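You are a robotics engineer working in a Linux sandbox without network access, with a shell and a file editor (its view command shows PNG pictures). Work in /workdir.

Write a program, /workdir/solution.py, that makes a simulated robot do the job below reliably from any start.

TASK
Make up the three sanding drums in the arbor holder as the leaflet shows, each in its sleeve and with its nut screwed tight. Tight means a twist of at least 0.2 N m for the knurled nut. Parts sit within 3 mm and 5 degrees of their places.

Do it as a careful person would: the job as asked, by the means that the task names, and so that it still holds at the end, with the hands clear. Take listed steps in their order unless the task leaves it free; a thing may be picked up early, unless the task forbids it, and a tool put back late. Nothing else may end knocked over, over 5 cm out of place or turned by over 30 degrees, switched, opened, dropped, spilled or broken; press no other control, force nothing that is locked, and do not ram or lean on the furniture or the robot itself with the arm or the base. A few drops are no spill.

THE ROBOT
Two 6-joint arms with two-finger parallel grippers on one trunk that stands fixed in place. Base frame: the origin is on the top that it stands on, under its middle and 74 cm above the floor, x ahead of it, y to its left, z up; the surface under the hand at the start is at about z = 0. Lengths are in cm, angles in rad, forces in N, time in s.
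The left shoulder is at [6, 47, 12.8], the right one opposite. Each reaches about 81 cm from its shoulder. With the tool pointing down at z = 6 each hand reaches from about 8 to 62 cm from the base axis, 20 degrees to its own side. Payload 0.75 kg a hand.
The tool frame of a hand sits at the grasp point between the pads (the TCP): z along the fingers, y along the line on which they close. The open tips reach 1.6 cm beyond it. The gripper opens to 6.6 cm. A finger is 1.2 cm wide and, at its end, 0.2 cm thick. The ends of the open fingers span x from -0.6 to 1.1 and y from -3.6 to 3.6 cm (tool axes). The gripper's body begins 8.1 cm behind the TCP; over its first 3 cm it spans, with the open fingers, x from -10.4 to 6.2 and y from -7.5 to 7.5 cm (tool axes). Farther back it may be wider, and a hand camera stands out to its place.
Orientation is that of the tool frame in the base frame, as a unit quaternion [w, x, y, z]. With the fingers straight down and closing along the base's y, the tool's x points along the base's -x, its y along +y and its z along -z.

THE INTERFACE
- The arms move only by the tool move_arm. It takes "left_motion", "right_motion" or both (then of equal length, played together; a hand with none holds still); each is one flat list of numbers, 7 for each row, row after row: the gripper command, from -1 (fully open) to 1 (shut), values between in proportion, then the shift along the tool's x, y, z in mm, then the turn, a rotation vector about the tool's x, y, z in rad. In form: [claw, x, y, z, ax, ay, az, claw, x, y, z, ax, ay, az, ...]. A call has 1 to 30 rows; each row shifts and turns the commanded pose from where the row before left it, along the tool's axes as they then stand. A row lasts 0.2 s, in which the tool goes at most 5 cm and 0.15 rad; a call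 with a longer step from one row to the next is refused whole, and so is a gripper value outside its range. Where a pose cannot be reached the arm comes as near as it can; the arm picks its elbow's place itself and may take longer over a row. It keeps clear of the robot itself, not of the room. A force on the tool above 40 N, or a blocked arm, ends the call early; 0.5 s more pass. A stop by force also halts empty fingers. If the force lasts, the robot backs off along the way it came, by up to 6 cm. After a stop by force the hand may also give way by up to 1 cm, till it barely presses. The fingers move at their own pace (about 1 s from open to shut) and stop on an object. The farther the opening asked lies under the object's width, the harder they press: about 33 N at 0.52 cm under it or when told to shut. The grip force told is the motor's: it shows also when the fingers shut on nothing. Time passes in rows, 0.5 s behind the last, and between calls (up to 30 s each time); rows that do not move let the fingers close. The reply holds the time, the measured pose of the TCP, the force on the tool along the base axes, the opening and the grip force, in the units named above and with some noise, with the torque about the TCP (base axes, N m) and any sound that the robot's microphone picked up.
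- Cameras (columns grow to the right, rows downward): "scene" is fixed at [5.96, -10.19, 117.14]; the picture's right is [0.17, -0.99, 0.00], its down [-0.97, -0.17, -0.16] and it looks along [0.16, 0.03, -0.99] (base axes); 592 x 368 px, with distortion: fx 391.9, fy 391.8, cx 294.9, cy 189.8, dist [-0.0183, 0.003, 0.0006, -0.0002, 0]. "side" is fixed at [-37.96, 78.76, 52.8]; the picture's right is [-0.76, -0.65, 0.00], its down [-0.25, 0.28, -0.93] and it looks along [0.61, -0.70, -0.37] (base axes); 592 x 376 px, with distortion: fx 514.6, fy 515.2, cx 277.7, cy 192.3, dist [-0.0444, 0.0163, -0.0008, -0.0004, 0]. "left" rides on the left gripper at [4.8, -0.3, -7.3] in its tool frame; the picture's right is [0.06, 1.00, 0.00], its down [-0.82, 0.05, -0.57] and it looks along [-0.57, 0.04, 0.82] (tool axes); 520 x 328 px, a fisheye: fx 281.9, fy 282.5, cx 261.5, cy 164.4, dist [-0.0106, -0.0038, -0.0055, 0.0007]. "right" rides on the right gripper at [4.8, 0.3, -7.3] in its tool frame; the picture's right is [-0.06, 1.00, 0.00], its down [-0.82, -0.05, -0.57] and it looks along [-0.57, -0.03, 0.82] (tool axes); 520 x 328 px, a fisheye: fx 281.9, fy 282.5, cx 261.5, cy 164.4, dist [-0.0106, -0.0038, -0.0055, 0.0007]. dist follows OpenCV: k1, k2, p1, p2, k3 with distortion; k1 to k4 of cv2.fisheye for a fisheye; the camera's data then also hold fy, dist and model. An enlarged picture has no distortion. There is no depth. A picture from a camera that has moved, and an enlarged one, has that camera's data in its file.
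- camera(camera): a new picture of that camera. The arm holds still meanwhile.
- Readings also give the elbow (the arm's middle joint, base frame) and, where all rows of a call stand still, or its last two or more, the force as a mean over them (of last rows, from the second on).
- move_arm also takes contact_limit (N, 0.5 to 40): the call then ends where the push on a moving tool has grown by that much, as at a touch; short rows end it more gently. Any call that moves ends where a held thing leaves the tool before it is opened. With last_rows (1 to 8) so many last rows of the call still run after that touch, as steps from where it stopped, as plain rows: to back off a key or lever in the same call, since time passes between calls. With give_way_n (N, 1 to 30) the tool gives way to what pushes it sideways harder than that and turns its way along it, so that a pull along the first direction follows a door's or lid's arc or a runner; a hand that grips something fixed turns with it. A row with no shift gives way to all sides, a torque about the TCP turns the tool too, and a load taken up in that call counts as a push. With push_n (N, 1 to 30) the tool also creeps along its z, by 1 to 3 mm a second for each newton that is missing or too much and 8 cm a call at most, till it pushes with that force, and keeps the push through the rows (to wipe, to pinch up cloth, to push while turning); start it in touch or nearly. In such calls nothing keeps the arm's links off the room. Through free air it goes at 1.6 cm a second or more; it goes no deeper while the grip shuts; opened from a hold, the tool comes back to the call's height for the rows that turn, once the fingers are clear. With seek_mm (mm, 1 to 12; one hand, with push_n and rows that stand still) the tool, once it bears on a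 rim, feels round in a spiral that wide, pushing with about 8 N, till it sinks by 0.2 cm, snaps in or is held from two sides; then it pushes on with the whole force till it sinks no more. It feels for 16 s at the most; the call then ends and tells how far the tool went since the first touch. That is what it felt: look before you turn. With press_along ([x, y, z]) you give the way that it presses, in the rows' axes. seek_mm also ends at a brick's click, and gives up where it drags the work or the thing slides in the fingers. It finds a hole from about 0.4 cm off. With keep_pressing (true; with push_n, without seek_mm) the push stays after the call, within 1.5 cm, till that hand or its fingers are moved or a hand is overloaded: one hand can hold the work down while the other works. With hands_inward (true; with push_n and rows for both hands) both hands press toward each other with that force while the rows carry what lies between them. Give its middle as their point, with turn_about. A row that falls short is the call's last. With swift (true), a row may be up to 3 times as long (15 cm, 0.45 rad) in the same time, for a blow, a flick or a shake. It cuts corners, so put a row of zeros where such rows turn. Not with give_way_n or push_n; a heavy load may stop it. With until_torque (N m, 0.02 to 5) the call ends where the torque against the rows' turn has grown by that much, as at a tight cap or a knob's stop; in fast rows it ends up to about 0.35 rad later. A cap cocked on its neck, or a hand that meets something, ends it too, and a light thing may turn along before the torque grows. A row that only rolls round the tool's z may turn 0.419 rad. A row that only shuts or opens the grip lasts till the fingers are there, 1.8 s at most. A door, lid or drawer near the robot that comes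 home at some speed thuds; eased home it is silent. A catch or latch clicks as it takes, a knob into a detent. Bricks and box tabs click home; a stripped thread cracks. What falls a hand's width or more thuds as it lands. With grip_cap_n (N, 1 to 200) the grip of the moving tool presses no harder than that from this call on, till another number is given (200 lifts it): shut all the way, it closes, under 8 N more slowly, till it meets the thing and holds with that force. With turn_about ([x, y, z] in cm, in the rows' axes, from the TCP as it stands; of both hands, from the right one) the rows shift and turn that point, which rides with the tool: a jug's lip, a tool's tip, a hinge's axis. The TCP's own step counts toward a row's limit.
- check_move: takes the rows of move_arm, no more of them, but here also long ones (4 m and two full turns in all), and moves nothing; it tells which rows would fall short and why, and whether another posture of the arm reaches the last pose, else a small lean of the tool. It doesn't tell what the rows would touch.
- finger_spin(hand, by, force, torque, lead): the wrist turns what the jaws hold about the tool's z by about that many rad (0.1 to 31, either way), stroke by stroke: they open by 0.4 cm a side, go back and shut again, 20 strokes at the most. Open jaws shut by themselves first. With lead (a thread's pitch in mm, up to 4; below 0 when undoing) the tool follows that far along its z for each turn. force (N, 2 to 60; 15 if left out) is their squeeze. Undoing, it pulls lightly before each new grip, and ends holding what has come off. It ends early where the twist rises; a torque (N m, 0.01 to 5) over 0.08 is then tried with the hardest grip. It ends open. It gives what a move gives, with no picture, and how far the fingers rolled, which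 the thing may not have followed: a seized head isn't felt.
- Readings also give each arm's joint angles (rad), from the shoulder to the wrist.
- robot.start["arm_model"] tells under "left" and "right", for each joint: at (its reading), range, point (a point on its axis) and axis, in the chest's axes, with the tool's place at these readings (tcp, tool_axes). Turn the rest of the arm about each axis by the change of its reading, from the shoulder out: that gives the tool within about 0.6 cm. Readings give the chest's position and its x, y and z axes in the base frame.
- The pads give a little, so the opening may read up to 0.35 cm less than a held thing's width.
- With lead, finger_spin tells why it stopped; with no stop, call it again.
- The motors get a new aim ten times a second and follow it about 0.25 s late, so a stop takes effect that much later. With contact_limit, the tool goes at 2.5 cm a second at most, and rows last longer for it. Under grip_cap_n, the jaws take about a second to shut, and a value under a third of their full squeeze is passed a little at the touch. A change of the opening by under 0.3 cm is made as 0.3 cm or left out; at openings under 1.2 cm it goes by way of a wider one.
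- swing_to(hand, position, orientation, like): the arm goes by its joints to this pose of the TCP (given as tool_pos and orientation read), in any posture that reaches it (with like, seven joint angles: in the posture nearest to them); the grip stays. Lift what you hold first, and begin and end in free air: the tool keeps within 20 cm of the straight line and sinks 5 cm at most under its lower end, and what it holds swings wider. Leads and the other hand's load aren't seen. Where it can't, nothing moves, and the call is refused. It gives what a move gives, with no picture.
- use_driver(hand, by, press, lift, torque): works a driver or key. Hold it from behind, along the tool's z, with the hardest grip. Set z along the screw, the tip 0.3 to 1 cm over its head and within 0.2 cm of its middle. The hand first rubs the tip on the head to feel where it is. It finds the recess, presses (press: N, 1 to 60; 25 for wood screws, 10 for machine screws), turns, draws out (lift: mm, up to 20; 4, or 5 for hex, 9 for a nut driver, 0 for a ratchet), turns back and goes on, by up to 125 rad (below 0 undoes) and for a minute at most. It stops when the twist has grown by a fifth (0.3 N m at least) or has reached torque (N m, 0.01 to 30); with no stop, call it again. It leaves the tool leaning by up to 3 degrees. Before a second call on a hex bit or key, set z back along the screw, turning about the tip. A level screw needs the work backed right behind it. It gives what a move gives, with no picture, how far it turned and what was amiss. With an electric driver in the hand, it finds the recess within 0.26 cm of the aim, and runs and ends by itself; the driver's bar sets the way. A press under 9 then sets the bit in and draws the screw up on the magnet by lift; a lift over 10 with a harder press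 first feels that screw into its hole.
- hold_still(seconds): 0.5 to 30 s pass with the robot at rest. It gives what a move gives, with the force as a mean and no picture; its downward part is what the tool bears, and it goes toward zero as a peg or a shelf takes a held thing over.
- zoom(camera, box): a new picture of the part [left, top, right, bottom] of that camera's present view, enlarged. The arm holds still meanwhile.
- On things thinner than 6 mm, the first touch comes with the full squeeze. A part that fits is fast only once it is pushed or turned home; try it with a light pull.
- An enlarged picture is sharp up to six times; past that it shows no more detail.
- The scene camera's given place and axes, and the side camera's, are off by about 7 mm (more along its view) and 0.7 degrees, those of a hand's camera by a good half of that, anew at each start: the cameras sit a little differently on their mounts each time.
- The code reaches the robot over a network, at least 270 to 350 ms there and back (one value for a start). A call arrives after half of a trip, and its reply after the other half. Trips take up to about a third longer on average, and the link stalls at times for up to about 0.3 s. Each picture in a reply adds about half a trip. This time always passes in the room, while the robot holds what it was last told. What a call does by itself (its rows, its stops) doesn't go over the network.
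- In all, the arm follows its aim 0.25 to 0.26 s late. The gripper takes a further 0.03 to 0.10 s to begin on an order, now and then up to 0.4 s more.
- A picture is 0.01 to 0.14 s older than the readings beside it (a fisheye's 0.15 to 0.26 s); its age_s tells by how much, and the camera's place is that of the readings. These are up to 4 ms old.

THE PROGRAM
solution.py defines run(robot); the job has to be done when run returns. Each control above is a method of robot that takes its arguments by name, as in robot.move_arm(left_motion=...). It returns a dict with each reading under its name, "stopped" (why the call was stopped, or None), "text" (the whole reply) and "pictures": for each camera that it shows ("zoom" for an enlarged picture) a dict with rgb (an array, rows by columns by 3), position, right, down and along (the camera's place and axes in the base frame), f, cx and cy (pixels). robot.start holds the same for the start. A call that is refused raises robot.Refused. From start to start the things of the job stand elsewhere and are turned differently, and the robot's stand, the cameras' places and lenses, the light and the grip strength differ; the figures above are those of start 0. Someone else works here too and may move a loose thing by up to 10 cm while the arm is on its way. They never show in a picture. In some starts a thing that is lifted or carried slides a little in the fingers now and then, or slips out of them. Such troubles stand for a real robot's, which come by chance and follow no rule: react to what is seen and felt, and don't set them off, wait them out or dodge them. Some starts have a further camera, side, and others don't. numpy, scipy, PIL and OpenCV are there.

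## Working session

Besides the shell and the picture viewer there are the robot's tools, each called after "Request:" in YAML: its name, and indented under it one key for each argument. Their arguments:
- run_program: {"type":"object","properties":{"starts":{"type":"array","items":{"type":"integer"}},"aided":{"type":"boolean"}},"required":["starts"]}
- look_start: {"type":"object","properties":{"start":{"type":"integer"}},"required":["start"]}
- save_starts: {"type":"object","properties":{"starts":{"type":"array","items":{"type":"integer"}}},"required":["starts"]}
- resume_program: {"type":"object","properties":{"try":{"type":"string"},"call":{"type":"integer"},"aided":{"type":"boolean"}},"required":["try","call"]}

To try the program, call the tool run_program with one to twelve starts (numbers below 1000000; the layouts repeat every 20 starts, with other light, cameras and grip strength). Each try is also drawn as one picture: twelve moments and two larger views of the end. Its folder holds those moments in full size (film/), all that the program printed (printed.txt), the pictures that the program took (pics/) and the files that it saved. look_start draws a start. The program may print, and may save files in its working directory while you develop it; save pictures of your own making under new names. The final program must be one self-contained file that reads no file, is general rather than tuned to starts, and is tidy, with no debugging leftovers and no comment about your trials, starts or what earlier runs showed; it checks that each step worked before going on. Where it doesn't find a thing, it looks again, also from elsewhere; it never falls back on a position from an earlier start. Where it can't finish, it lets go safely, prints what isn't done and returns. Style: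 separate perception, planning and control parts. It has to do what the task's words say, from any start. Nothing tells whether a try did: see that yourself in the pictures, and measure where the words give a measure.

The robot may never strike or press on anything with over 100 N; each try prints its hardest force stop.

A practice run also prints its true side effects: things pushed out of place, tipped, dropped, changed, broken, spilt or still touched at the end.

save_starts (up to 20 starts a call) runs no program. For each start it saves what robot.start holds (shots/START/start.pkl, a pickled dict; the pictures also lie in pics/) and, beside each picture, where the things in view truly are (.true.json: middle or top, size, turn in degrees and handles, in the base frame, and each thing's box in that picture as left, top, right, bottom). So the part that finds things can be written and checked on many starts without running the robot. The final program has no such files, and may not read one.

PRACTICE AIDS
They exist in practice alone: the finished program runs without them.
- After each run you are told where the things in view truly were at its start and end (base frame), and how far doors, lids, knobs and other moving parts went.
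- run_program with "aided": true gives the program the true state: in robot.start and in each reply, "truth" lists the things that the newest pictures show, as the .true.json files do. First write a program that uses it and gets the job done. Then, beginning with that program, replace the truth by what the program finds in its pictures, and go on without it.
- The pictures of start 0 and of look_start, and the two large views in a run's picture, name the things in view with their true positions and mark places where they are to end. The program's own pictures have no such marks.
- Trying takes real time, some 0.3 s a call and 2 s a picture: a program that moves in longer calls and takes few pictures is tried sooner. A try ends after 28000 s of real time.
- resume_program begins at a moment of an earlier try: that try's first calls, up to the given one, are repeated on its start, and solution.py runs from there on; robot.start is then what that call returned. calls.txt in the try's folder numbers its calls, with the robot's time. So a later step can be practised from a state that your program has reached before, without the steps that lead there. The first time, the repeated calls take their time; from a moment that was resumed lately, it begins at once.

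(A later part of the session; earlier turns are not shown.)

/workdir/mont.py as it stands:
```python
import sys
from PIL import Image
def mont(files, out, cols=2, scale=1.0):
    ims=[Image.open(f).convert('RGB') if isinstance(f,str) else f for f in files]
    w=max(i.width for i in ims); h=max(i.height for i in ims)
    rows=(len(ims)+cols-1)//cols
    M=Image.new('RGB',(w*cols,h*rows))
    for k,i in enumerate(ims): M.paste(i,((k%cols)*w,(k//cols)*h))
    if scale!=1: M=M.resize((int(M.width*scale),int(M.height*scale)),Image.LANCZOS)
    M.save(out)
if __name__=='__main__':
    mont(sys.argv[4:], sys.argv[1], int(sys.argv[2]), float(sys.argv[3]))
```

```bash
cd /workdir && cat src/c_vision.py
```

```text
# ======================================================================================
# Perception: pictures and the fitting of shapes to them
# ======================================================================================

class Picture:
    """A picture with its lens; 'given' is the camera's pose as told, 'pose' the best known one."""

    def __init__(self, shot):
        self.colours = cv2.GaussianBlur(np.asarray(shot['rgb'], np.float32), (0, 0), 0.7)
        axes = np.array([shot['right'], shot['down'], shot['along']], float).T
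        self.given = self.pose = Pose(shot['position'], Rotation.from_matrix(axes).as_matrix())
        self.focal = np.array([shot['f'], shot.get('fy', shot['f'])], float)
        self.centre = np.array([shot['cx'], shot['cy']], float)
        self.size = np.array(self.colours.shape[1::-1])
        self.fisheye = shot.get('model') == 'fisheye'
        self.dist = shot.get('dist')
        self.screens, self.grains = [], {}
        colours = self.colours[::4, ::4].reshape(-1, 3)
        self.table = np.median(colours[warmth(colours) < np.percentile(warmth(colours), 6) + 0.06], axis=0)

    def tint(self, colours):
        """How much warmer colours are than the table, which is the bluest thing in view."""
        return warmth(colours) - warmth(self.table)

    def project(self, points):
        local = self.pose.inner(points)
        x, y, z = local[..., 0], local[..., 1], local[..., 2]
        if self.fisheye:
            radius = np.hypot(x, y) + 1e-9
            angle = np.minimum(np.arctan2(radius, z), 1.5)
            gain = angle * np.polyval([*self.dist[::-1], 1], angle ** 2) / radius
            x, y = x * gain, y * gain
        else:
            x, y = x / np.maximum(z, 1e-3), y / np.maximum(z, 1e-3)
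            if self.dist is not None:
                k1, k2, p1, p2, k3 = self.dist
                r2 = np.minimum(x * x + y * y, 2.0)
                gain = 1 + r2 * (k1 + r2 * (k2 + r2 * k3))
                x, y = (x * gain + 2 * p1 * x * y + p2 * (r2 + 2 * x * x),
                        y * gain + 2 * p2 * x * y + p1 * (r2 + 2 * y * y))
        return np.stack([x, y], axis=-1) * self.focal + self.centre

    def scale_at(self, point):
        """Pixels per cm at a point."""
        return self.focal[0] / np.linalg.norm(point - self.pose.p, axis=-1)

    def holds(self, pixels, margin=0):
        return np.all((pixels >= margin) & (pixels <= self.size - 1 - margin), axis=-1)

    def sees(self, points, ignored=None):
        """Which points are in the picture and not behind a known thing."""
        seen = self.holds(self.project(points), 3)
        for shape, pose in self.screens:
            if shape is not ignored:
                seen &= ~shape.hides(pose.inner(self.pose.p), pose.inner(points), 0.12)
        return seen

    def grain(self, sigma, faint):
        """The directions of the picture's edges, blurred by sigma pixels."""
        if (sigma, faint) not in self.grains:
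            self.grains[sigma, faint] = cv2.GaussianBlur(edge_directions(self.colours, faint), (0, 0), sigma)
        return self.grains[sigma, faint]

    def box_round(self, points, margin):
        """The part of the picture that holds the points, for an enlargement."""
        pixels = self.project(points)
        low = np.clip(pixels.min(0) - margin, 0, self.size - 21)
        high = np.clip(pixels.max(0) + margin, low + 20, self.size)
        return [float(v) for v in (*low, *high)]


def sample(image, pixels):
    """The image's values at a two-dimensional array of pixel places."""
    chunks = [cv2.remap(image, np.ascontiguousarray(pixels[k:k + 30000], np.float32), None,
                        cv2.INTER_LINEAR, borderMode=cv2.BORDER_REPLICATE)
              for k in range(0, len(pixels), 30000)]
    return np.concatenate(chunks)


def edge_directions(colours, faint):
    """At each pixel a vector at twice the angle of the edge's normal, about 1 long unless it is faint."""
    shades = np.log(colours + 25)
    dx, dy = (cv2.Sobel(shades, cv2.CV_32F, *order) for order in ((1, 0), (0, 1)))
    tensor = np.dstack([(dx * dx - dy * dy).sum(-1), (2 * dx * dy).sum(-1)])
    return tensor / (np.linalg.norm(tensor, axis=-1, keepdims=True) + faint)


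def warmth(colours):
    """How much redder than blue colours are."""
    return (colours[..., 0] - colours[..., 2]) / (colours[..., 0] + colours[..., 2] + 10)


def edge_normals(picture, pose, outline):
    """Where the outline's points show, and the outward normals of its edges there."""
    pixels = picture.project(pose.outer(outline.points))
    along = picture.project(pose.outer(outline.points + outline.along * 0.01)) - pixels
    normals = unit(np.c_[-along[:, 1], along[:, 0]])
    out = picture.project(pose.outer(outline.points + outline.outward * 0.01)) - pixels
    return pixels, normals * np.where(np.sum(normals * out, axis=1) < 0, -1, 1)[:, None]


def match_edges(picture, pose, outline, reach):
    """Finds, within reach (pixels) of each outline point, the edge that answers to its cue."""
    pixels, normals = edge_normals(picture, pose, outline)
    offsets = span(reach + 4, 0.5)
    places = pixels[:, None] + offsets[:, None] * normals[:, None]
    along = np.c_[-normals[:, 1], normals[:, 0]][:, None]
    profile = sum(sample(picture.colours, places + k * along) for k in (-1, 0, 1)) / 3
    inside, outside = profile[:, :-12], profile[:, 12:]
    step = profile[:, 8:-4] - profile[:, 4:-8]
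    offsets, places = offsets[6:-6], places[:, 6:-6]
    cue = outline.cue[:, None]
    brighter = step.mean(-1)
    strength = np.select([cue == ANY_EDGE, cue == WOOD_EDGE],
                         [np.linalg.norm(step, axis=-1) / math.sqrt(3), -brighter], brighter)
    fitting = np.select(
        [cue == WOOD_EDGE, cue == HOLE_EDGE],
        [(picture.tint(inside) > 0.17) & (picture.tint(outside) < 0.1) & (warmth(inside) > warmth(outside) + 0.13),
         inside.mean(-1) < 0.6 * outside.mean(-1)], True)
    before, here, after = strength[:, :-2], strength[:, 1:-1], strength[:, 2:]
    level = (inside.mean(-1) + outside.mean(-1))[:, 1:-1] / 2
    peak = ((here >= before) & (here > after) & (here > 2.0 + 0.025 * level) & fitting[:, 1:-1]
            & picture.holds(places[:, 1:-1], 3))
    merit = np.where(peak, np.sqrt(np.abs(here)) / (1 + (offsets[1:-1] / reach) ** 2), 0)
    rows, best = np.arange(len(pixels)), merit.argmax(axis=1)
    a, b, c = before[rows, best], here[rows, best], after[rows, best]
    offset = offsets[1:-1][best] + 0.25 * np.clip((a - c) / (a - 2 * b + c - 1e-6), -1, 1)
    return pixels + normals * offset[:, None], normals, peak[rows, best]


@dataclass
class Fit:
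    """A fitted pose, what the pictures alone tell about it, and how well they bear it out."""
    pose: Pose
    information: np.ndarray
    gradient: np.ndarray
    expected: int
    found: int

    @property
    def support(self):
        return self.found / max(self.expected, 1)


def visible_outline(picture, shape, pose):
    outline = shape.outline(pose.inner(picture.pose.p))
    return outline[picture.sees(pose.outer(outline.points), CORES.get(shape))]


def share_in_sight(picture, shape, pose):
    return len(visible_outline(picture, shape, pose).cue) / len(shape.outline(pose.inner(picture.pose.p)).cue)


def certainty(picture, shape, fit, least):
    """A fit's support, taken as smaller where less than this share of the shape is in sight."""
    return fit.found / max(fit.expected, least * len(shape.outline(fit.pose.inner(picture.pose.p)).cue), 1)


def fit_shape(pictures, shape, start, spread, reaches, prior=None):
    """Fits a shape's pose to the edges in the pictures.

    spread: how far the pose may be from the prior (six sigmas along the shape's axes, or a
    covariance); reaches: how far (cm) edges are looked for, round by round.
    """
    spread = np.asarray(spread, float)
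    stiffness = np.linalg.inv(spread if spread.ndim == 2 else np.diag(spread ** 2))
    prior, pose = prior or start, start
    fit = Fit(pose, np.zeros((6, 6)), np.zeros(6), 0, 0)
    for reach in reaches:
        matches, expected = [], 0
        for picture in pictures:
            outline = visible_outline(picture, shape, pose)
            if len(outline.cue):
                scale = np.median(picture.scale_at(pose.outer(outline.points)))
                width = max(2.0, reach * scale)
                edges, normals, found = match_edges(picture, pose, outline, width)
                matches.append((picture, outline.points[found], edges[found], normals[found], width))
                expected += len(found)
        if sum(len(m[1]) for m in matches) < 8:
            return Fit(pose, np.zeros((6, 6)), np.zeros(6), expected, 0)
        widths = np.concatenate([np.full(len(m[1]), m[4]) for m in matches])

        def misses(at):
            return np.concatenate([np.sum((pic.project(at.outer(points)) - edges) * normals, axis=1)
                                   for pic, points, edges, normals, _ in matches])

        for _ in range(4):
            miss = misses(pose)
            slope = np.stack([misses(pose.nudged(k * 1e-4)) - miss for k in np.eye(6)], 1) * 1e4
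            weight = 1 / (1 + (miss / (0.25 * widths)) ** 2) / (0.35 * widths) ** 2
            information, gradient = slope.T @ (slope * weight[:, None]), slope.T @ (miss * weight)
            step = np.linalg.solve(information + stiffness, stiffness @ pose.step_to(prior) - gradient)
            pose = pose.nudged(step)
        close = np.abs(miss + slope @ step) < np.maximum(1.0, 0.4 * widths)
        fit = Fit(pose, information, gradient + information @ step, expected, int(close.sum()))
    return fit


def edge_scores(picture, shape, pose, steps, blur, faint=0.15, count=150):
    """How well the shape's edges lie on the picture's, for each nudge of the pose."""
    outline = visible_outline(picture, shape, pose)
    if len(outline.cue) < 10:
        return np.zeros(len(steps))
    outline = outline[::max(1, len(outline.cue) // count)]
    _, normals = edge_normals(picture, pose, outline)
    sigma = max(0.6, blur * np.median(picture.scale_at(pose.outer(outline.points))))
    tensor = picture.grain(round(sigma, 1), faint)
    doubled = np.c_[normals[:, 0] ** 2 - normals[:, 1] ** 2, 2 * normals[:, 0] * normals[:, 1]]
    pixels = picture.project(pose.outer(nudge_points(outline.points, steps)))
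    return np.mean(np.sum(sample(tensor, pixels) * doubled, axis=-1) * picture.holds(pixels), axis=1)


def nudge_points(points, steps):
    """The points as they lie after each of the nudges."""
    turns = Rotation.from_rotvec(steps[:, 3:]).as_matrix()
    return points @ turns.transpose(0, 2, 1) + steps[:, None, :3]


def nudge_grid(x=(0,), y=(0,), z=(0,), about_x=(0,), about_y=(0,), about_z=(0,)):
    return np.stack(np.meshgrid(x, y, z, about_x, about_y, about_z), axis=-1).reshape(-1, 6).astype(float)


def best_fit(picture, shape, guess, steps, blur, spread, tries=3):
    """Fits the shape at a guess and at the most promising of its nudges, and gives the best fit."""
    scores, starts = edge_scores(picture, shape, guess, steps, blur), [guess]
    ends = nudge_points(np.array([UP * 0, UP * shape.height]), steps)
    for _ in range(tries):
        best = int(scores.argmax())
        starts.append(guess.nudged(steps[best]))
        scores[np.linalg.norm(ends - ends[best], axis=-1).max(axis=1) < 2.5 * blur] = -1
    reaches = np.maximum((2 * blur, blur, 0.05, 0.03), shape.roughness)
    return max((fit_shape([picture], shape, start, spread, reaches, guess) for start in starts),
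               key=lambda fit: fit.found)


def locate_standing(picture, shape, guess, reach, height_doubt=0.15, lean_doubt=0.004):
    """Fits a part that stands upright within reach of a guess."""
    step = max(0.06, reach / 20)
    steps = nudge_grid(x=span(reach, step), y=span(reach, step))
    return best_fit(picture, shape, guess, steps, step,
                    (reach, reach, height_doubt, lean_doubt, lean_doubt, 1e-4))


def locate_in_berth(picture, shape, berth):
    """Fits a part that is in its berth, or part of the way in."""
    steps = nudge_grid(x=span(0.3, 0.1), y=span(0.3, 0.1), z=np.arange(-0.8, berth.depth, 0.1))
    return best_fit(picture, shape, berth.pose, steps, 0.06, (0.15, 0.15, 2.0, 0.02, 0.02, 1e-4), 5)


def all_ways_up(shape, step=0.17):
    """Poses of a shape at all tilts and headings, each resting on z = 0 with its middle over the origin."""
    for tilt in np.linspace(0, math.pi, 2 * round(math.pi / 2 / step) + 1):
        count = max(1, round(2 * math.pi * math.sin(tilt) / step))
        yield from (flat_pose(0, 0, 0, 2 * math.pi * k / count) @ shape.resting(tilt) for k in range(count))


def shift_scores(pictures, shape, pose, shifts, blur):
    """How well the shape's edges lie on those of all pictures, for each shift of the pose."""
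    steps = shifts @ np.kron(np.eye(2), pose.R)
    scores = sum(edge_scores(picture, shape, pose, steps, blur, count=40) for picture in pictures)
    return scores.max(), pose.nudged(steps[scores.argmax()])


def refine_loose(pictures, shape, guess):
    """The (merit, certainty, pose) of a part that is fitted to several pictures."""
    reaches = np.maximum((0.4, 0.25, 0.15, 0.1, 0.1), shape.roughness)
    pose = fit_shape(pictures, shape, guess, (0.5, 0.5, 0.5, 0.15, 0.15, 1e-4), reaches).pose
    fits = [fit_shape([picture], shape, pose, (0.04, 0.04, 0.04, 0.01, 0.01, 1e-4),
                      np.maximum((0.1, 0.05), shape.roughness)) for picture in pictures]
    sureness = np.mean([certainty(picture, shape, fit, 0.6) for picture, fit in zip(pictures, fits)])
    return sum(fit.found - 0.2 * (fit.expected - fit.found) for fit in fits), sureness, pose


def locate_loose(pictures, shape, place, levels):
    """The (certainty, pose) of a part that rests anyhow near a place, at about one of these heights."""
    shifts = nudge_grid(x=span(2.7, 0.3), y=span(2.7, 0.3), z=span(0.8, 0.4))
    guesses = sorted((shift_scores(pictures, shape, stance.shifted((*place[:2], height)), shifts, 0.2)
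                      for stance in all_ways_up(shape) for height in levels), key=lambda guess: -guess[0])
    starts, taken = [], Counter()
    for rank, (_, guess) in enumerate(guesses):
        taken[round(guess.tilt, 1)] += 1
        if rank < 20 or taken[round(guess.tilt, 1)] <= 2:
            starts.append(guess)
    best = max((refine_loose(pictures, shape, start) for start in starts), key=lambda found: found[0])
    end_for_end = Pose(UP * shape.height, rot_x(math.pi))
    _, sureness, pose = max(best, refine_loose(pictures, shape, best[2] @ end_for_end), key=lambda found: found[0])
    if shape in SLEEVES.values() and pose.tilt > math.pi / 2:
        pose = pose @ end_for_end
    if math.sin(pose.tilt) < 0.16:
        pose = Pose(pose.outer(shape.middle), rot_x(math.pi * round(pose.tilt / math.pi))) @ Pose(-shape.middle)
    return sureness, pose


def locate_fallen(picture, shape, pose, reach):
    """Fits a part that rests at a known tilt and height, and may have rolled or turned a little from a pose."""
    step, starts, middle = max(0.08, reach / 12), [], Pose(pose.outer(shape.middle))
    shifts = nudge_grid(x=span(reach, step), y=span(reach, step))
    for turn in span(0.3, 0.1):
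        guess = middle @ Pose(R=rot_z(turn)) @ middle.inverse() @ pose
        steps = shifts @ np.kron(np.eye(2), guess.R)
        scores = edge_scores(picture, shape, guess, steps, step)
        starts.append((scores.max(), guess.nudged(steps[scores.argmax()])))
    fits = []
    for start in [pose] + [start for _, start in sorted(starts, key=lambda entry: -entry[0])[:4]]:
        axes = np.kron(np.eye(2), start.R)
        spread = axes.T @ np.diag(np.square((0.5, 0.5, 1e-3, 1e-3, 1e-3, 0.1))) @ axes
        fits.append(fit_shape([picture], shape, start, spread, np.maximum((0.3, 0.15, 0.08, 0.05), shape.roughness)))
    return max(fits, key=lambda fit: certainty(picture, shape, fit, 0.7))


def locate_held(picture, shape, guess, pivot, width):
    """Fits a part between the fingers, which close along its y at the pivot's height.

    width: 1 for a search round the guess, more for a part that may have slid far.
    """
    step = 0.1 * math.sqrt(width)
    steps = nudge_grid(x=span(0.4 * width, step), z=span(width, step), about_y=span(0.21 * width, 0.3 * step))
    steps[:, 0] -= pivot * np.sin(steps[:, 4])
    steps[:, 2] += pivot * (1 - np.cos(steps[:, 4]))
    swing = np.eye(6)
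    swing[0, 4], swing[1, 3] = -pivot, pivot
    doubt = (0.2 * width, 0.04, 0.3 * width, 0.008, 0.08 * width, 1e-4)
    return best_fit(picture, shape, guess, steps, 0.5 * step, swing @ np.diag(np.square(doubt)) @ swing.T, 6)


SHANK_TURNS = np.radians(np.arange(-30, 30, 1.5))


def shank_scores(picture, pose):
    """How well a held arbor's hexagon shows at each of the turns."""
    scores = []
    for turn in SHANK_TURNS:
        steps = nudge_grid(y=span(0.02, 0.01), z=span(0.12, 0.02)) @ np.kron(np.eye(2), rot_z(turn))
        scores.append(edge_scores(picture, Shank, pose.nudged((0, 0, 0, 0, 0, turn)), steps, 0.0, 0.02).max())
    return np.array(scores)
```

```bash
cd /workdir && cat o.sh; ls runs | tail -20; ./o.sh 55 034 | grep -n -E "=====|MISSED|TROUBLE|turn |left " | cut -c1-160 | head -90
```

```text
#!/bin/bash
# o.sh start [run]: newest log of a start
d=$(ls -d /workdir/runs/${2:-*}_start$1 | tail -1); sed 's/  */ /g; s/\[ /[/g; s/ \]/]/g' $d/out.txt
033_start5
033_start6
033_start7
033_start8
033_start9
034_start19
034_start51
034_start52
034_start53
034_start54
034_start55
034_start56
034_start57
034_start58
034_start60
034_start61
034_start62
035_start53
036_start62
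037_start62
48:[37 73s] calibration left [0.05 0.37 -0.14] [-0.06 0.33 -0.42 -0. -0.34 -0.06 0.52 0.66 0.94] [0.1 -0.25 -0.1] sd [0.44 0.42 0.34]
81:[59 131s] ===== arbor large right 0.350 0.119
89:[78 164s] turn 13.500 0.887 0.407
92:[80 167s] turn 15.000 1.105 0.540
103:[91 179s] left 0.089
105:[95 185s] ===== arbor small left 0.350 0.093
114:[108 212s] turn 15.000 0.787 0.418
117:[110 216s] turn 15.000 1.148 0.630
131:[124 230s] left 0.045
133:[128 236s] ===== arbor medium right 0.350 0.289
146:[154 278s] turn -30.000 0.000 0.000
156:[163 289s] left 2.396
157:[163 289s] MISSED 2.396
160:[167 293s] turn -30.000 0.000 0.000
170:[175 302s] left 2.130
171:[175 302s] MISSED 2.130
174:[179 306s] turn -30.000 0.000 0.000
182:[187 314s] turn -30.000 0.000 0.000
183:[187 314s] left 2.411
184:[187 314s] MISSED 2.411
187:[191 319s] turn -30.000 0.000 0.000
197:[200 326s] left 2.061
200:[201 326s] left 2.131
201:[201 326s] MISSED 2.131
204:[205 333s] turn -18.000 0.578 0.231
212:[215 342s] turn -16.500 1.094 0.334
213:[215 342s] left 2.416
214:[215 342s] MISSED 2.416
217:[219 347s] turn -16.500 1.373 0.592
231:[231 360s] left 0.042
233:[235 366s] ===== large drum large left 0.650 3.075
259:[266 425s] left -0.006
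261:[270 431s] ===== small drum small left 0.200 0.321
289:[301 473s] left -0.012
291:[305 479s] ===== medium drum medium left 0.200 0.122
319:[338 522s] left 0.025
321:[342 528s] ===== small sleeve small right 0.200 0.390
348:[373 578s] left -0.056
350:[377 584s] ===== medium sleeve medium right 0.200 0.065
376:[406 622s] left 0.013
378:[410 628s] ===== large sleeve large right 0.200 0.030
403:[437 663s] left -0.027
405:[441 669s] ===== nut small right 0.000 0.958
424:[469 723s] left 0.065
426:[475 732s] ===== tighten small nut left
565:[734 1103s] ===== nut large right 0.000 0.507
584:[755 1146s] left 0.068
586:[761 1156s] ===== tighten large nut right
736:[1029 1514s] ===== nut <[13. -9. 0.] tilt 0.0 yaw -0> right -0.400 4.479
752:[1049 1552s] left 0.404
753:[1049 1552s] MISSED 0.404
762:[1059 1563s] left 0.408
763:[1059 1563s] MISSED 0.408
772:[1068 1573s] left 0.417
773:[1068 1573s] MISSED 0.417
781:[1077 1584s] left 0.409
782:[1077 1584s] MISSED 0.409
790:[1087 1596s] left 0.384
791:[1087 1596s] MISSED 0.384
799:[1097 1611s] left 0.388
800:[1097 1611s] MISSED 0.388
809:[1108 1624s] left 0.392
810:[1108 1624s] MISSED 0.392
821:[1123 1644s] TROUBLE the nut does not go in
831:[1151 1682s] ===== nut <[10. -9. 0.] tilt 0.0 yaw -0> right 0.600 5.014
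848:[1172 1728s] left -0.003
850:[1176 1733s] ===== nut medium right 0.000 0.039
867:[1196 1762s] left 0.104
869:[1202 1771s] ===== tighten medium nut right
```

```bash
cd /workdir && cat src/f_plan.py
```

```text
# ======================================================================================
# Planning: grasps and ways
# ======================================================================================

@dataclass(frozen=True)
class Grip:
    """A way to hold a part."""
    height: float       # of the grasp point over the part's foot
    pad: tuple          # the grasp point in the tool frame
    pitch: float        # of the tool while the part is upright
    dislike: float = 0.0
    roll: float = 0.0   # about the axis of a lying part, away from what is beside it
    play: float = 0.9   # the room between the part and each open finger

    def tool(self, stance, yaw):
        """The tool's pose that holds a part which has this pose."""
        axes = hand_down(self.roll, self.pitch)
        return turned_to(stance, yaw) @ Pose(UP * self.height - axes @ self.pad, axes)

    def opening(self, part):
        return min(FULL_GAP, grasp_width(part) + 2 * self.play)

    def headroom(self, shape, stance):
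        """How far the part's top is over the grasp point."""
        return stance.outer(shape.surface)[:, 2].max() - stance.outer(UP * self.height)[2]


def grasp_width(part):
    return 2 * float(np.interp(0.6 * part.shape.height, part.shape.heights, part.shape.radii))


def ranked_grips(height, pad, pitches, lean=0.0, dislike=0.0, play=0.9):
    return tuple(Grip(height + lean * abs(math.sin(pitch)), pad, pitch, dislike + 0.25 * rank, play=play)
                 for rank, pitch in enumerate(pitches))


def barrel_grips(height):
    """Grips for a drum or a sleeve: round its upper half, or by its rim where there is little room."""
    return (ranked_grips(height, (0.28, 0, 0.5), (0.2, 0.35, 0.05, 0.5, 0.65, -0.15))
            + ranked_grips(4.3, (0.28, 0, 1.0), (0.05, 0.2, -0.15, 0.4, -0.35), dislike=1.5))


def turning_grips(shape):
    """Grips with the fingertips, at all pitches, for a part that has to be turned over."""
    return [Grip(shape.height / 2, (0.28, 0, 1.3), float(pitch)) for pitch in span(math.pi, math.pi / 60)[1:]]


def cramped_grips(shape):
    """Narrow grips, all along and round a fallen part, for one that lies close to something."""
    shares = (0.4, 0.55, 0.7, 0.85) if shape is ARBOR else (0.3, 0.5, 0.7)
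    return [Grip(share * shape.height, (0.28, 0, 1.35), float(pitch), abs(roll), float(roll), 0.4)
            for share in shares for pitch in span(math.pi, math.pi / 10)[1:] for roll in span(0.6, 0.2)]


UPRIGHT_GRIPS = {
    'arbor': ranked_grips(5.9, (0.28, 0, 0.5), (0.35, 0.5, 0.2, 0.65), play=1.0),
    'drum': barrel_grips(3.4),
    'sleeve': barrel_grips(3.2),
    'nut': ranked_grips(0.3, (0.25, 0, 1.6), (0.0, 0.2, 0.4, 0.6, -0.2, -0.4, 0.8, -0.6), 0.55, play=0.8),
}
SCREWING_GRIP = UPRIGHT_GRIPS['nut'][0]
GRIP_FORCES = {'arbor': 40, 'drum': 10, 'sleeve': 6, 'nut': 20}
YAW_OFFSETS = sorted(span(2.6, 0.26), key=abs)
GRIPPER_BODY = np.concatenate([block_points(*block) for block in GRIPPER_BLOCKS])
FINE_FINGER = np.array([[np.interp(-z, -FINGER[:, 0], column) for column in FINGER.T]
                        for z in np.linspace(FINGER[0, 0], FINGER[-1, 0], 12)])


class Planner:
    """Finds poses and ways for one arm that keep clear of what is on the bench."""

    def __init__(self, calibration, bench):
        self.calibration, self.linkage, self.bench = calibration, calibration.linkage, bench

    @property
    def base(self):
        return self.calibration.foot(self.calibration.values).outer(self.linkage.shoulder * (1, 1, 0))

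    def bearing(self, point):
        x, y, _ = point - self.base
        return math.atan2(y, x)

    def joints(self, tool):
        """The joints for a tool pose, or None if it needs an awkward posture."""
        q = self.calibration.joints(tool)
        if q is None:
            return None
        low, high = self.linkage.limits.T
        handy = 0.45 < q[2] < 2.75 and abs(q[3]) < 1.3 and q[4] > 0.4 and q[1] > -0.95
        return q if handy and np.all((q > low + 0.1) & (q < high - 0.1)) else None

    def room(self, tool, gap, without=(), load=None):
        """The least distance of the hand and its load from anything, beyond a safety margin.

        Within the margin it is the share of the margin that is used up, down to -1 at a touch.
        """
        fingers = np.concatenate([finger_points(gap, side, FINE_FINGER) for side in (-1, 1)])
        local = np.concatenate([fingers, GRIPPER_BODY] + ([] if load is None else [load]))
        margins = np.interp(-local[:, 2], (0, 8), (0.3, 1.2))
        points = tool.outer(local)
        spare = points[:, 2] + 0.22 - margins
        spare = np.maximum(spare, 5 * spare)
        for shape, pose in self.bench.solids(without) + [(ARM_BASE, Pose(self.base))]:
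            if shape.distance(pose.inner(tool.p)) < 30:
                spare = np.minimum(spare, shape.distance(pose.inner(points)) - margins)
        return np.where(spare < 0, spare / margins, spare).min()

    def cost(self, tool, rise, gap, without):
        """How awkward it is to come straight down to a pose from this far above; None if it can't be."""
        if tool.R[2, 2] > -0.45:
            return None
        postures = [self.joints(tool.raised(height)) for height in (0, rise)]
        if any(q is None for q in postures):
            return None
        room = min(self.room(tool.raised(height), gap, without) for height in np.linspace(0, rise, 3))
        if room < -0.55:
            return None
        stretch = max(0.0, 0.9 - postures[1][2]) + max(0.0, postures[0][2] - 2.4)
        return 1.5 * max(0.0, 1.0 - room) + 8 * max(0.0, -room) + 1.5 * stretch + 0.5 * abs(postures[0][3])

    def yaw_offsets(self, stance):
        """The turns from the arm's bearing at which a part can be held; across its axis, if it lies."""
        x, y, z = stance.R[:, 2]
        heading = math.atan2(y, x) - self.bearing(stance.p)
        return YAW_OFFSETS if abs(z) > 0.7 else sorted((wrap(heading), wrap(heading + math.pi)), key=abs)

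    def approaches(self, part, stance, grip, rise, without, leeway=0.0):
        """The (cost, yaw) at which the part can be held at a pose, the best first.

        With a leeway, the hand must be free to turn so far to either side.
        """
        found, stance = [], stance.raised(max(0.0, -stance.outer(part.shape.surface)[:, 2].min()))
        for offset in self.yaw_offsets(stance):
            if found and 0.3 * abs(offset) > min(found)[0] + 0.3:
                break
            yaw = self.bearing(stance.p) + offset
            costs = [self.cost(grip.tool(stance, yaw + turn), rise, grip.opening(part), without)
                     for turn in {-leeway, 0.0, leeway}]
            if None not in costs:
                found.append((np.mean(costs) + 0.3 * abs(offset), yaw))
        return sorted(found)

    def pickups(self, part, grip, stance):
        return self.approaches(part, stance, grip, grip.headroom(part.shape, stance) + 3.0, [part])

    def placings(self, part, grip, berth):
        if not berth.size:
            return self.pickups(part, replace(grip, roll=0.0), berth.pose)
        if part.kind == 'nut' and grip is not SCREWING_GRIP:
            return []
        return self.approaches(part, berth.pose, grip, berth.depth + 1.2,
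                               [part, *self.bench.stack(berth.size).values()], 0.55 if part.kind == 'arbor' else 0.0)

    def lifted(self, q, height):
        """The joints with the tool at least so high, drawn in as far as that needs."""
        tool = self.calibration.tool(q)
        inward = -rot_z(self.bearing(tool.p))[:, 0]
        for back in range(0, 16, 2):
            raised = self.joints(tool.raised(max(0.0, height - tool.p[2])).shifted(inward * back))
            if raised is not None:
                return raised
        return q

    def folded(self, bearing, reach=27):
        """The joints with the hand high and drawn in, fingers down, at a bearing from the shoulder."""
        place = self.linkage.shoulder + rot_z(bearing) @ (reach, 0, 12)
        return self.linkage.joints(Pose(place, hand_down(bearing)))

    def way(self, start, goal, gap, without=(), load=None):
        """Joint waypoints from start to goal: the lowest way that keeps a good distance, or None."""
        def room(q):
            return self.room(self.calibration.tool(q), gap, without, load)

        def shortfall(waypoints):
            """How much closer to things the way comes than it should; without end if it is unsafe."""
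            worst, least = 0.0, math.inf
            for a, b in zip([start, *waypoints], waypoints):
                for q in np.linspace(a, b, int(np.abs((b - a) * (50, 50, 45, 22, 22, 10)).max() / 1.5) + 2):
                    place, spare = self.calibration.tool(q).p, room(q)
                    wanted = min(2.0, *(r - 0.3 + 0.2 * np.linalg.norm(place - p) for p, r in ends))
                    worst, least = max(worst, wanted - spare), min(least, spare)
            return worst if least > min(-0.3, *(r - 0.4 for _, r in ends)) else math.inf

        ends = [(self.calibration.tool(q).p, room(q)) for q in (start, goal)]
        levels = (16, 19, 22) if self.bench.missing() else (10, 13, 16, 19, 22)
        ways = [[self.lifted(start, z), self.lifted(goal, z), goal] for z in levels]
        detours = [[self.folded(start[0]), self.folded(goal[0])]]
        detours += [[self.folded((start[0] + goal[0]) / 2 + turn, reach)]
                    for turn in (0, 0.3, -0.3, 0.6, -0.6) for reach in (27, 36, 45)]
        ways += [[self.lifted(start, z), *detour, self.lifted(goal, z), goal] for z in (20, 14) for detour in detours]
        shortfalls = []
        for waypoints in ways:
            shortfalls.append(shortfall(waypoints))
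            if shortfalls[-1] <= 0:
                break
        trace('   way', len(shortfalls), min(shortfalls))
        return ways[int(np.argmin(shortfalls))] if min(shortfalls) < math.inf else None

    def viewpoint(self, target, yaw, pitch, distance):
        """The tool's pose that has the target in the clear part of its camera's view."""
        axes = hand_down(yaw, pitch)
        return Pose(target - axes @ (self.calibration.mount.p + distance * np.array([-0.34, 0, 0.94])), axes)

    def lookouts(self, target, count):
        """Postures that show a place from well above: the steepest first, then from sides far apart."""
        views, chosen = [], []
        for offset, pitch, distance in itertools.product(span(1.4, 0.35), (-0.3, 0.0, 0.3), (22, 26)):
            tool = self.viewpoint(target, self.bearing(target) + offset, pitch, distance)
            q, eye = self.joints(tool), tool.outer(self.calibration.mount.p)
            if q is not None and self.room(tool, FULL_GAP) > 2.5:
                hidden = self.bench.clearance(np.linspace(target, eye, 30)[3:]).min() < 0.5
                views.append((unit(eye - target), 0.05 * abs(offset) + 0.5 * hidden, q))

        def merit(view):
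            sight, flaw, _ = view
            return min((np.linalg.norm(sight - other[0]) for other in chosen), default=sight[2]) - flaw

        while views and len(chosen) < count:
            chosen.append(max(views, key=merit))
        return [q for _, _, q in chosen]

    def calibration_views(self):
        """Postures that show the holder from many sides, the plainest first."""
        views = []
        for offset, pitch, y, distance in itertools.product((0, 0.6, -0.6, 1.3, -1.3), (0.2, -0.15, 0.55),
                                                            (0, 6, -6), (26, 21)):
            target = self.bench.holder.outer((0, y, HOLDER_TOP))
            tool = self.viewpoint(target, self.bearing(target) + offset, pitch, distance)
            q = self.joints(tool)
            if q is not None and self.room(tool, FULL_GAP) > 3.0:
                views.append(q)
        return views


@dataclass
class Errand:
    """One carry of a part by one arm to a berth, where the hand will have a yaw."""
    cost: float
    side: str
    part: Part
    grip: Grip
    berth: Berth
    yaw: float


def cheapest(errands):
    return min(filter(None, errands), key=lambda errand: errand.cost, default=None)


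def takings(planners, part, stance, grips):
    """The (cost, side, grip) with which the part can be taken from a pose; dearer where that went wrong."""
    ways, mishaps = [], part.mishaps if stance is part.pose else []
    for side, grip in itertools.product(planners, grips):
        pickups = planners[side].pickups(part, grip, stance)
        if pickups:
            ways.append((pickups[0][0] + grip.dislike + 0.6 * mishaps.count((side, grip)), side, grip))
    return ways


def errand_to(planners, part, ways, berth):
    """The best carry to a berth that begins in one of these ways, or None."""
    errands = []
    for cost, side, grip in ways:
        placings = planners[side].placings(part, grip, berth)
        if placings:
            errands.append(Errand(cost + placings[0][0], side, part, grip, berth, placings[0][1]))
    return cheapest(errands)


def free_spots(bench, part):
    """Places between the arms where a part can stand well apart from all else, the roomiest first."""
    spots = np.array([(x, y, 0.0) for x in range(10, 50, 3) for y in range(-30, 31, 3)])
    room = bench.clearance(spots + UP, [part])
    merit = np.minimum(room, 8) - 0.15 * np.abs(spots[:, 1]) - 0.1 * spots[:, 0]
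    return [spots[k] for k in np.argsort(-merit) if room[k] > part.shape.radius + 2.5]


def relay(planners, part, ways, berths, onward):
    """A carry to one of the berths, from which onward() knows the next carry; or None."""
    errands = []
    for berth in berths if ways else ():
        errand = errand_to(planners, part, ways, berth)
        sequel = errand and onward(berth.pose)
        if sequel:
            errands.append(replace(errand, cost=errand.cost + sequel.cost + 2.5))
        if len(errands) >= 4:
            break
    return cheapest(errands)


def fitting_errand(planners, bench, part, size):
    """The next carry of an upright part towards its seat: straight there, or first to a handier spot."""
    grips, berth = UPRIGHT_GRIPS[part.kind], bench.berth(part.kind, size)

    def direct(stance):
        return errand_to(planners, part, takings(planners, part, stance, grips), berth)

    errand = direct(part.pose)
    if part.kind == 'arbor' or (errand and errand.cost < 3.0):
        return errand
    spots = [Berth(Pose(spot)) for spot in free_spots(bench, part)]
    return cheapest((errand, relay(planners, part, takings(planners, part, part.pose, grips), spots, direct)))


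def righting_errand(planners, bench, part):
    """The next carry of a fallen part: to stand it up, or first to lay it where that can be done."""
    grips, spots = turning_grips(part.shape), free_spots(bench, part)[:60:4]
    upright = bench.free_slots(part) if part.kind == 'arbor' else [Berth(Pose(spot)) for spot in spots]
    lying = [Berth(flat_pose(*spot, k * math.pi / 4) @ part.shape.lying()) for spot in spots for k in range(8)]

    def stand_up(stance):
        ways = takings(planners, part, stance, grips)
        return cheapest(errand_to(planners, part, ways, berth) for berth in upright)

    def lay_down(stance):
        return relay(planners, part, takings(planners, part, stance, grips), lying, stand_up)

    def bring_out(stance):
        ways = sorted(takings(planners, part, stance, cramped_grips(part.shape)), key=lambda way: way[0])[:30]
        inverted = [Berth(Pose(spot) @ part.shape.resting(math.pi)) for spot in spots if part.kind != 'arbor']
        return cheapest(errand_to(planners, part, ways, berth) for berth in lying[:16] + inverted[:2])

    return stand_up(part.pose) or lay_down(part.pose) or bring_out(part.pose)


def choose_errand(planners, bench, kind):
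    """The next carry of this kind of part: the easiest for the set that is hardest to serve; fallen parts last."""
    loose = [part for part in bench.parts if part.kind == kind and not part.fitted]
    options = [cheapest(fitting_errand(planners, bench, part, size)
                        for part in loose if part.size in ('', size) and not part.fallen)
               for size in bench.lacking(kind)]
    errand = (max(filter(None, options), key=lambda errand: (bool(errand.berth.size), errand.cost), default=None)
              or cheapest(righting_errand(planners, bench, part) for part in loose if part.fallen))
    if errand is None:
        raise Impasse(f'the arms have no way to take the {loose[0]}')
    return errand


def search_order(bench, places):
    """Places to look at, 2 cm over the table: the nearest to where a part was lost first, none twice."""
    lost = np.array([place for part in bench.missing() for place in part.last_places] or [bench.mast.p])
    targets = []
    for place in sorted(places, key=lambda place: np.linalg.norm((lost - place)[:, :2], axis=1).min()):
        target = np.array([*place[:2], 2.0])
        if (bench.furniture[LEAFLET].inner(target)[0] < 4
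                and all(np.linalg.norm(target - other) > 2 for other in targets)):
            targets.append(target)
    return targets


def likely_places(bench, changes):
    """Where the missing parts will be: where the table has changed, where they last were, or in a berth."""
    last = [place for part in bench.missing() for place in part.last_places]
    berths = [berth.pose.p for part in bench.missing() if part.last_places for berth in bench.berths(part)]
    return search_order(bench, changes)[:5] + search_order(bench, last + berths)


def all_places(bench):
    return search_order(bench, [np.array([x, y, 0.0]) for x in range(2, 60, 11) for y in range(-48, 49, 12)])
```

```bash
cd /workdir && ./o.sh 55 034 | sed -n 133,160p | cut -c1-200; ./o.sh 55 034 | sed -n 736,765p | cut -c1-200; ./o.sh 55 034 | sed -n 810,850p | cut -c1-200; ls runs/034_start55 | grep -E "^v(15|16|104|105)" 
```

```text
[128 236s] ===== arbor medium right 0.350 0.289
[128 236s] way 1 0.000
[130 244s] way 1 0.000
[133 252s] sight arbor <[15.18 6.9 0.35] tilt 0.2 yaw -0> moved [0.04 0.03 -0.05] 445 462
[135 255s] settle 2 [-0.05 -0.67 -0.6]
[136 255s] sight arbor <[15.2 6.93 0.34] tilt 0.2 yaw -0> moved [0.01 0.03 -0.01] 447 462
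[147 268s] settle 9 [0.62 -0.14 1.96]
[148 270s] gap 0.700 width 0.800
[150 273s] hold arbor [-1.51 -0.08 -17.97 0.25 1.44 -0.] 186 335 0.555 gap 0.620
[151 273s] hold arbor [-0.51 -0.05 -32.59 0.22 0.04 0.] 397 407 0.975 gap 0.620
[151 273s] way 1 0.000
[153 278s] hold arbor [24.62 0.02 8.05 0.04 -10.81 -0.] 144 305 0.472 gap 0.650
[154 278s] hold arbor [40.02 -0.67 -0.54 -0.77 -26.8 -0.] 341 443 0.770 gap 0.650
[154 278s] turn -30.000 0.000 0.000
[155 278s] holder 0.068 [0.16 0.14 0.13 0. 0. -0.03] 90 90
[156 282s] settle 1 [0.78 -0.93 3.6]
[157 283s] lower [0.31 -1.51 4.05] F [0.1 -0.6 1.4]
[158 284s] lower [0.25 -0.54 0.21] F [2.3 3.7 0.7]
[159 285s] lower [0.52 -0.1 -1.67] F [0.3 2.4 0.5]
[160 286s] lower [0.34 0.4 -4.9] F [1.7 3.5 0.5]
[161 288s] lower [0.57 4.44 -6.17] F [0.1 1.4 7.5]
[162 289s] lower [0.79 5.48 -6.18] F [0.7 1.8 8.6]
[163 289s] hold arbor [-8.47 0.94 6.35 0.88 7.89 0.] 357 392 0.911 gap 0.650
[163 289s] left 2.396
[163 289s] MISSED 2.396
[165 292s] way 1 0.000
[167 293s] hold arbor [-1.09 -0.49 0.24 -0.28 0.67 0.] 365 394 0.926 gap 0.650
[167 293s] turn -30.000 0.000 0.000
[1029 1514s] ===== nut <[13. -9. 0.] tilt 0.0 yaw -0> right -0.400 4.479
[1029 1514s] way 37 0.129
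[1032 1526s] sight nut <[6.76 -4.9 0.21] tilt 0.0 yaw -0> moved [0.01 -0.02 0.24] 116 149
[1034 1529s] settle 2 [1.03 0.48 -0.28]
[1035 1529s] sight nut <[6.75 -4.98 0.5] tilt 0.0 yaw -0> moved [-0.01 -0.07 0.29] 144 149
[1037 1532s] settle 1 [0.02 0.67 0.36]
[1038 1534s] gap 2.480 width 2.600
[1040 1536s] hold nut [0.14 -0.34 -1.07 0.04 -0.06 0.] 123 126 0.976 gap 2.480
[1040 1536s] way 37 0.919
[1042 1545s] hold nut [-0.02 -0.01 -0.05 0.01 0.1 -0.] 126 126 1.000 gap 2.480
[1044 1548s] settle 2 [-0.37 -0.24 -1.2]
[1045 1549s] lower [0.85 1.03 6.62] F [0.3 -0.5 1.2]
[1046 1550s] lower [0.72 0.47 3.91] F [0.1 1.1 4.5]
[1047 1551s] lower [0.79 0.48 3.91] F [-1. -2.6 8.2]
[1048 1552s] lower [0.89 0.48 3.91] F [-1.1 -3.6 12.8]
[1049 1552s] hold nut [0.02 0.16 0.13 -0.01 -0.05 0.] 119 127 0.937 gap 2.480
[1049 1552s] left 0.404
[1049 1552s] MISSED 0.404
[1051 1555s] way 1 0.000
[1053 1557s] hold nut [-0.09 -0.02 -0.08 0.01 0.35 -0.] 126 126 1.000 gap 2.480
[1054 1559s] settle 1 [0.33 1.39 0.48]
[1055 1560s] lower [-0.12 0.56 6.42] F [0.8 0.2 0.8]
[1056 1561s] lower [-0.38 0.53 3.86] F [0.2 -1. 1.9]
[1057 1562s] lower [-0.22 0.51 3.94] F [-0.2 -2.4 7.9]
[1058 1563s] lower [-0.13 0.51 3.94] F [-0.6 -2.1 13.6]
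[1059 1563s] hold nut [0.03 0.02 0.13 -0. -0.13 -0.] 119 127 0.937 gap 2.480
[1059 1563s] left 0.408
[1059 1563s] MISSED 0.408
[1061 1566s] way 1 0.000
[1063 1568s] hold nut [-0.06 0. -0.02 0.01 0.35 0.] 126 127 0.992 gap 2.480
[1108 1624s] MISSED 0.392
[1113 1630s] way 37 1.009
[1115 1636s] lower [-0.45 1. 18.52] F [0.2 0.4 1.2]
[1116 1637s] lower [-0.19 0.53 15.59] F [0.2 0. 0.5]
[1117 1638s] lower [0.52 1.79 12.15] F [-0.1 0.8 1.]
[1118 1639s] lower [0.77 1.64 10.34] F [-0.4 -0.1 1.3]
[1119 1640s] lower [0.56 0.5 6.94] F [0. 0.5 1.5]
[1120 1641s] lower [1.32 2.18 4.83] F [-0.4 -0.3 1.]
[1121 1642s] lower [1.02 -0.26 0.89] F [0.4 -2.2 0.4]
[1122 1643s] lower [2.29 1.38 -0.43] F [0.9 -0.3 0.6]
[1123 1644s] lower [1.75 1.86 -1.35] F [3.3 0.1 9.6]
[1123 1644s] TROUBLE the nut does not go in
[1127 1652s] way 21 0.000
[1139 1659s] blobs [(np.float64(7.0), np.float64(-5.0), 3.5625), (np.float64(7.0), np.float64(15.0), 1.0625), (np.float64(13.0), np.float64(13.0), 3.4375), (np.float64(28.0), np.float64(-19.0), 1.8125
[1140 1665s] way 1 0.000
[1142 1670s] berthed [0.]
[1144 1672s] way 4 0.000
[1146 1678s] berthed [0.]
[1148 1680s] way 1 0.000
[1150 1682s] berthed [0.]
[1151 1682s] inspected [6.68 -4.8 2.] 0.814 nut <[6.85 -4.69 0.02] tilt 0.0 yaw -0>
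[1151 1682s] ===== nut <[10. -9. 0.] tilt 0.0 yaw -0> right 0.600 5.014
[1151 1682s] way 37 0.101
[1154 1705s] sight nut <[6.89 -4.67 -0.04] tilt 0.1 yaw -0> moved [0.04 0.01 -0.06] 217 235
[1156 1708s] settle 2 [0.47 -0.05 -1.41]
[1157 1708s] sight nut <[6.92 -4.7 -0.] tilt 0.3 yaw -0> moved [0.04 -0.02 0.03] 236 249
[1159 1711s] settle 1 [0.1 -0.85 -0.24]
[1160 1713s] gap 2.480 width 2.600
[1162 1715s] hold nut [0.85 -0.35 -0.2 0.08 -0.16 -0.] 190 201 0.945 gap 2.480
[1162 1715s] way 37 0.677
[1164 1720s] hold nut [0.05 0. 0.01 -0. -0.05 0.] 193 201 0.960 gap 2.480
[1166 1722s] settle 2 [0.16 -0. -0.66]
[1167 1724s] lower [1.42 -2.48 7.44] F [1.1 0.2 1.9]
[1168 1725s] lower [-0.34 -2.22 3.49] F [-0.8 -2.1 2.1]
[1169 1726s] lower [0.24 0.04 0.38] F [-0.2 -0.9 -0.3]
[1170 1727s] lower [1.61 0.7 -0.04] F [-0.1 -2.8 2.]
[1171 1728s] lower [1.64 2.43 -0.03] F [-0.9 -3.2 6.5]
[1172 1728s] hold nut [-0.14 -0. 0.01 0.09 0.6 -0.] 193 201 0.960 gap 2.480
[1172 1728s] left -0.003
[1176 1733s] sight nut <[10.22 -8.89 -0.01] tilt 0.2 yaw -0> moved [0.22 0.11 -0.01] 221 238
[1176 1733s] ===== nut medium right 0.000 0.039
v1040_172_hold.jpg
v1042_173_hold.jpg
v1049_174_hold.jpg
v1050_175_missed.jpg
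v1053_176_hold.jpg
v1059_177_hold.jpg
v150_039_hold.jpg
v151_040_hold.jpg
v153_041_hold.jpg
v154_042_hold.jpg
v155_043_holder.jpg
v163_044_hold.jpg
v164_045_missed.jpg
v167_046_hold.jpg
v168_047_holder.jpg
```

```bash
cd /workdir && python3 mont.py /tmp/m.png 3 0.8 runs/034_start55/v151_040_hold.jpg runs/034_start55/v154_042_hold.jpg runs/034_start55/v164_045_missed.jpg runs/034_start55/v167_046_hold.jpg runs/034_start55/v205_*hold.jpg runs/034_start55/v217_*hold.jpg; sed -n 1,140p src/e_survey.py
```

```text
# ======================================================================================
# Perception: what stands on the table
# ======================================================================================

WORK_LOW, WORK_HIGH = np.array([-10.0, -58.0]), np.array([70.0, 58.0])


def ground_grid(low, high, step, height):
    """Points of a level plane; rows run along x and columns along y."""
    xs, ys = (np.arange(a, b, step) for a, b in zip(low, high))
    return np.stack(np.meshgrid(xs, ys, [height], indexing='ij'), axis=-1)[:, :, 0]


def seen_ground(picture, height):
    """Points of the work area that lie in a picture."""
    points = ground_grid(WORK_LOW, WORK_HIGH, 1.0, height).reshape(-1, 3)
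    return points[picture.holds(picture.project(points))]


def tile_boxes(picture, width=50.0, overlap=9.0):
    """Overlapping parts of a picture, each about so many cm wide, that cover the work area."""
    pixels = picture.project(seen_ground(picture, 2.0))
    scale = picture.focal[0] / picture.pose.p[2]
    size, lap = width * scale * picture.size / picture.size[0], overlap * scale
    corners = itertools.product(*(np.linspace(a, b - side, math.ceil((b - a - lap) / (side - lap)))
                                  for a, b, side in zip(pixels.min(0), pixels.max(0), size)))
    return [[float(v) for v in (*corner, *(corner + size))] for corner in corners
            if np.any(np.all(np.abs(pixels - corner - size / 2) < size / 2 - lap, axis=1))]


def find_patch(picture, mask, height, half, sides):
    """The score and pose of the level rectangle that the mask fills best, but not beyond these sides."""
    step, gap, band = 0.25, 2, 6
    rows, columns = (int(round(h / step)) for h in half)
    boxes = {'inside': (-rows, rows, -columns, columns),
             'near': (-rows - gap - band, -rows - gap, -columns, columns),
             'far': (rows + gap, rows + gap + band, -columns, columns),
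             'right': (-rows, rows, -columns - gap - band, -columns - gap),
             'left': (-rows, rows, columns + gap, columns + gap + band)}
    edge_x, edge_y = rows + gap + band, columns + gap + band
    grid, best = ground_grid(WORK_LOW + (15, 0), WORK_HIGH, step, height), (-1.0, None)
    for yaw in span(0.45, 0.025):
        points = flat_pose(0, 0, 0, yaw).outer(grid)
        pixels = picture.project(points)
        sums = cv2.integral(sample(mask.astype(np.float32), pixels) * picture.holds(pixels))

        def corner(x, y):
            return sums[edge_x + x:sums.shape[0] - edge_x + x, edge_y + y:sums.shape[1] - edge_y + y]

        means = {name: (corner(x1, y1) - corner(x0, y1) - corner(x1, y0) + corner(x0, y0)) / (x1 - x0) / (y1 - y0)
                 for name, (x0, x1, y0, y1) in boxes.items()}
        beyond = np.array([means[side] for side in sides])
        scores = means['inside'] - (beyond.max(0) + beyond.mean(0)) / 2
        x, y = np.unravel_index(scores.argmax(), scores.shape)
        if scores[x, y] > best[0]:
            best = scores[x, y], flat_pose(*points[x + edge_x, y + edge_y, :2] - step / 2, 0.0, yaw)
    return best


def find_furniture(picture):
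    """Rough poses of the holder, the rack and the leaflet; None for what does not show."""
    tint, light = picture.tint(picture.colours), picture.colours.sum(-1) / picture.table.sum()
    wood, paper = (tint > 0.2) & (light > 0.9), (tint > 0.06) & (light > 1.25)
    width = int(2.6 * picture.focal[0] / picture.pose.p[2]) | 1
    closed = cv2.morphologyEx(np.uint8(wood), cv2.MORPH_CLOSE, np.ones((width, width)))
    poses = []
    for block, mask in ((HOLDER, wood), (RACK, closed)):
        score, pose = find_patch(picture, mask, block.high[2] - 0.5, (block.high - block.low)[:2] / 2,
                                 ('near', 'far', 'left', 'right'))
        trace('patch', score, pose)
        poses.append(pose @ Pose(-(block.high + block.low) * (0.5, 0.5, 0)) if score > 0.45 else None)
    score, pose = find_patch(picture, paper, 0.0, (1.0, LEAFLET.high[1]), ('near', 'left', 'right'))
    trace('patch', score, pose)
    return poses + [pose @ Pose((-1.3, 0, 0), rot_y(LEAFLET_LEAN)) if score > 0.45 else None]


def locate_block(picture, block, guess, height_doubt):
    """Fits a block that stands on the table."""
    return fit_shape([picture], block, guess, (1, 1, height_doubt, 1e-4, 1e-4, 0.05), (1.2, 0.7, 0.4, 0.2, 0.12))


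def ring_kernels(radius, step):
    """Filters that answer to a circle's edge in a field of doubled edge directions."""
    x, y = np.meshgrid(*[span(radius + 2 * step, step)] * 2)
    weight = np.exp(-0.5 * ((np.hypot(x, y) - radius) / (0.6 * step)) ** 2)
    angle = 2 * np.arctan2(y, x)
    return [(weight * part(angle) / weight.sum()).astype(np.float32) for part in (np.cos, np.sin)]


def ring_peaks(picture, shapes, step=0.1):
    """(shape, foot) wherever the rings on top of one of the shapes seem to show."""
    peaks = []
    for height in {shape.height for shape in shapes}:
        ground = seen_ground(picture, height)[:, :2]
        if len(ground) < 20:
            continue
        grid = ground_grid(ground.min(0) - 1, ground.max(0) + 1, step, height)
        pixels = picture.project(grid)
        grain = edge_directions(sample(picture.colours, pixels), 0.15) * picture.holds(pixels)[..., None]
        for shape in shapes:
            if shape.height == height:
                radii = [radius for z, radius in shape.rings if z > height - 0.35]
                scores = sum(cv2.filter2D(np.float32(grain[..., k]), -1, kernel) for radius in radii
                             for k, kernel in enumerate(ring_kernels(radius, step))) / len(radii)
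                tops = np.argwhere((scores > 0.25) & (scores >= cv2.dilate(scores, np.ones((15, 15)))))
                tops = sorted(map(tuple, tops), key=lambda top: -scores[top])[:6]
                peaks += [(shape, grid[top] - UP * height) for top in tops]
    return peaks


def colours_agree(picture, part):
    """Whether a standing part has the colours of its kind on top, and the table round it."""
    def circle(radius, height=part.shape.height):
        pixels = picture.project(part.pose.outer(ring_edge(radius, height, 0.2).points))
        return sample(picture.colours, pixels[:, None])[:, 0]

    def shade(radius):
        return np.median(circle(radius).sum(-1)) / picture.table.sum()

    def tint(radius):
        return np.median(picture.tint(circle(radius)))

    if np.mean(picture.tint(circle(part.shape.radius + 0.8, 0.0)) < 0.07) < 0.25:
        return False
    rim = max(tint(radius) for radius in part.shape.radius - np.arange(0.1, 0.45, 0.1))
    if part.kind == 'drum':
        return rim < 0.25 and tint(0.8) > 0.05 and shade(0.2) < 0.7 * shade(0.8) and shade(0.8) < 1.0
    if part.kind == 'nut':
        return tint(0.8) > 0.4 and shade(0.8) > 0.55 and shade(0.2) < 0.85 * shade(0.8)
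    return rim > 0.25 and shade(part.shape.bore - 0.3) < shade(part.shape.bore + 0.1)


def shows_its_colour(picture, part, pose):
    """Whether an upright part has its own colour on top, which tells it from the set that it goes on."""
    if part.kind == 'arbor' or pose.tilt > 0.3:
        return True
    radius, low, high = {'drum': (part.shape.radius - 0.65, -1.0, 0.22), 'sleeve': (part.shape.radius - 0.1, 0.22, 2.0),
                         'nut': (0.8, 0.38, 2.0)}[part.kind]
    points = pose.outer(ring_edge(radius, part.shape.height, 0.1).points)
    pixels = picture.project(points[picture.sees(points, CORES.get(part.shape))])Traceback (most recent call last):
  File "/workdir/mont.py", line 12, in <module>
    mont(sys.argv[4:], sys.argv[1], int(sys.argv[2]), float(sys.argv[3]))
    ~~~~^^^^^^^^^^^^^^^^^^^^^^^^^^^^^^^^^^^^^^^^^^^^^^^^^^^^^^^^^^^^^^^^^
  File "/workdir/mont.py", line 4, in mont
    ims=[Image.open(f).convert('RGB') if isinstance(f,str) else f for f in files]
         ~~~~~~~~~~^^^
    fp = builtins.open(filename, "rb")
FileNotFoundError: [Errno 2] No such file or directory: 'runs/034_start55/v217_*hold.jpg'
```

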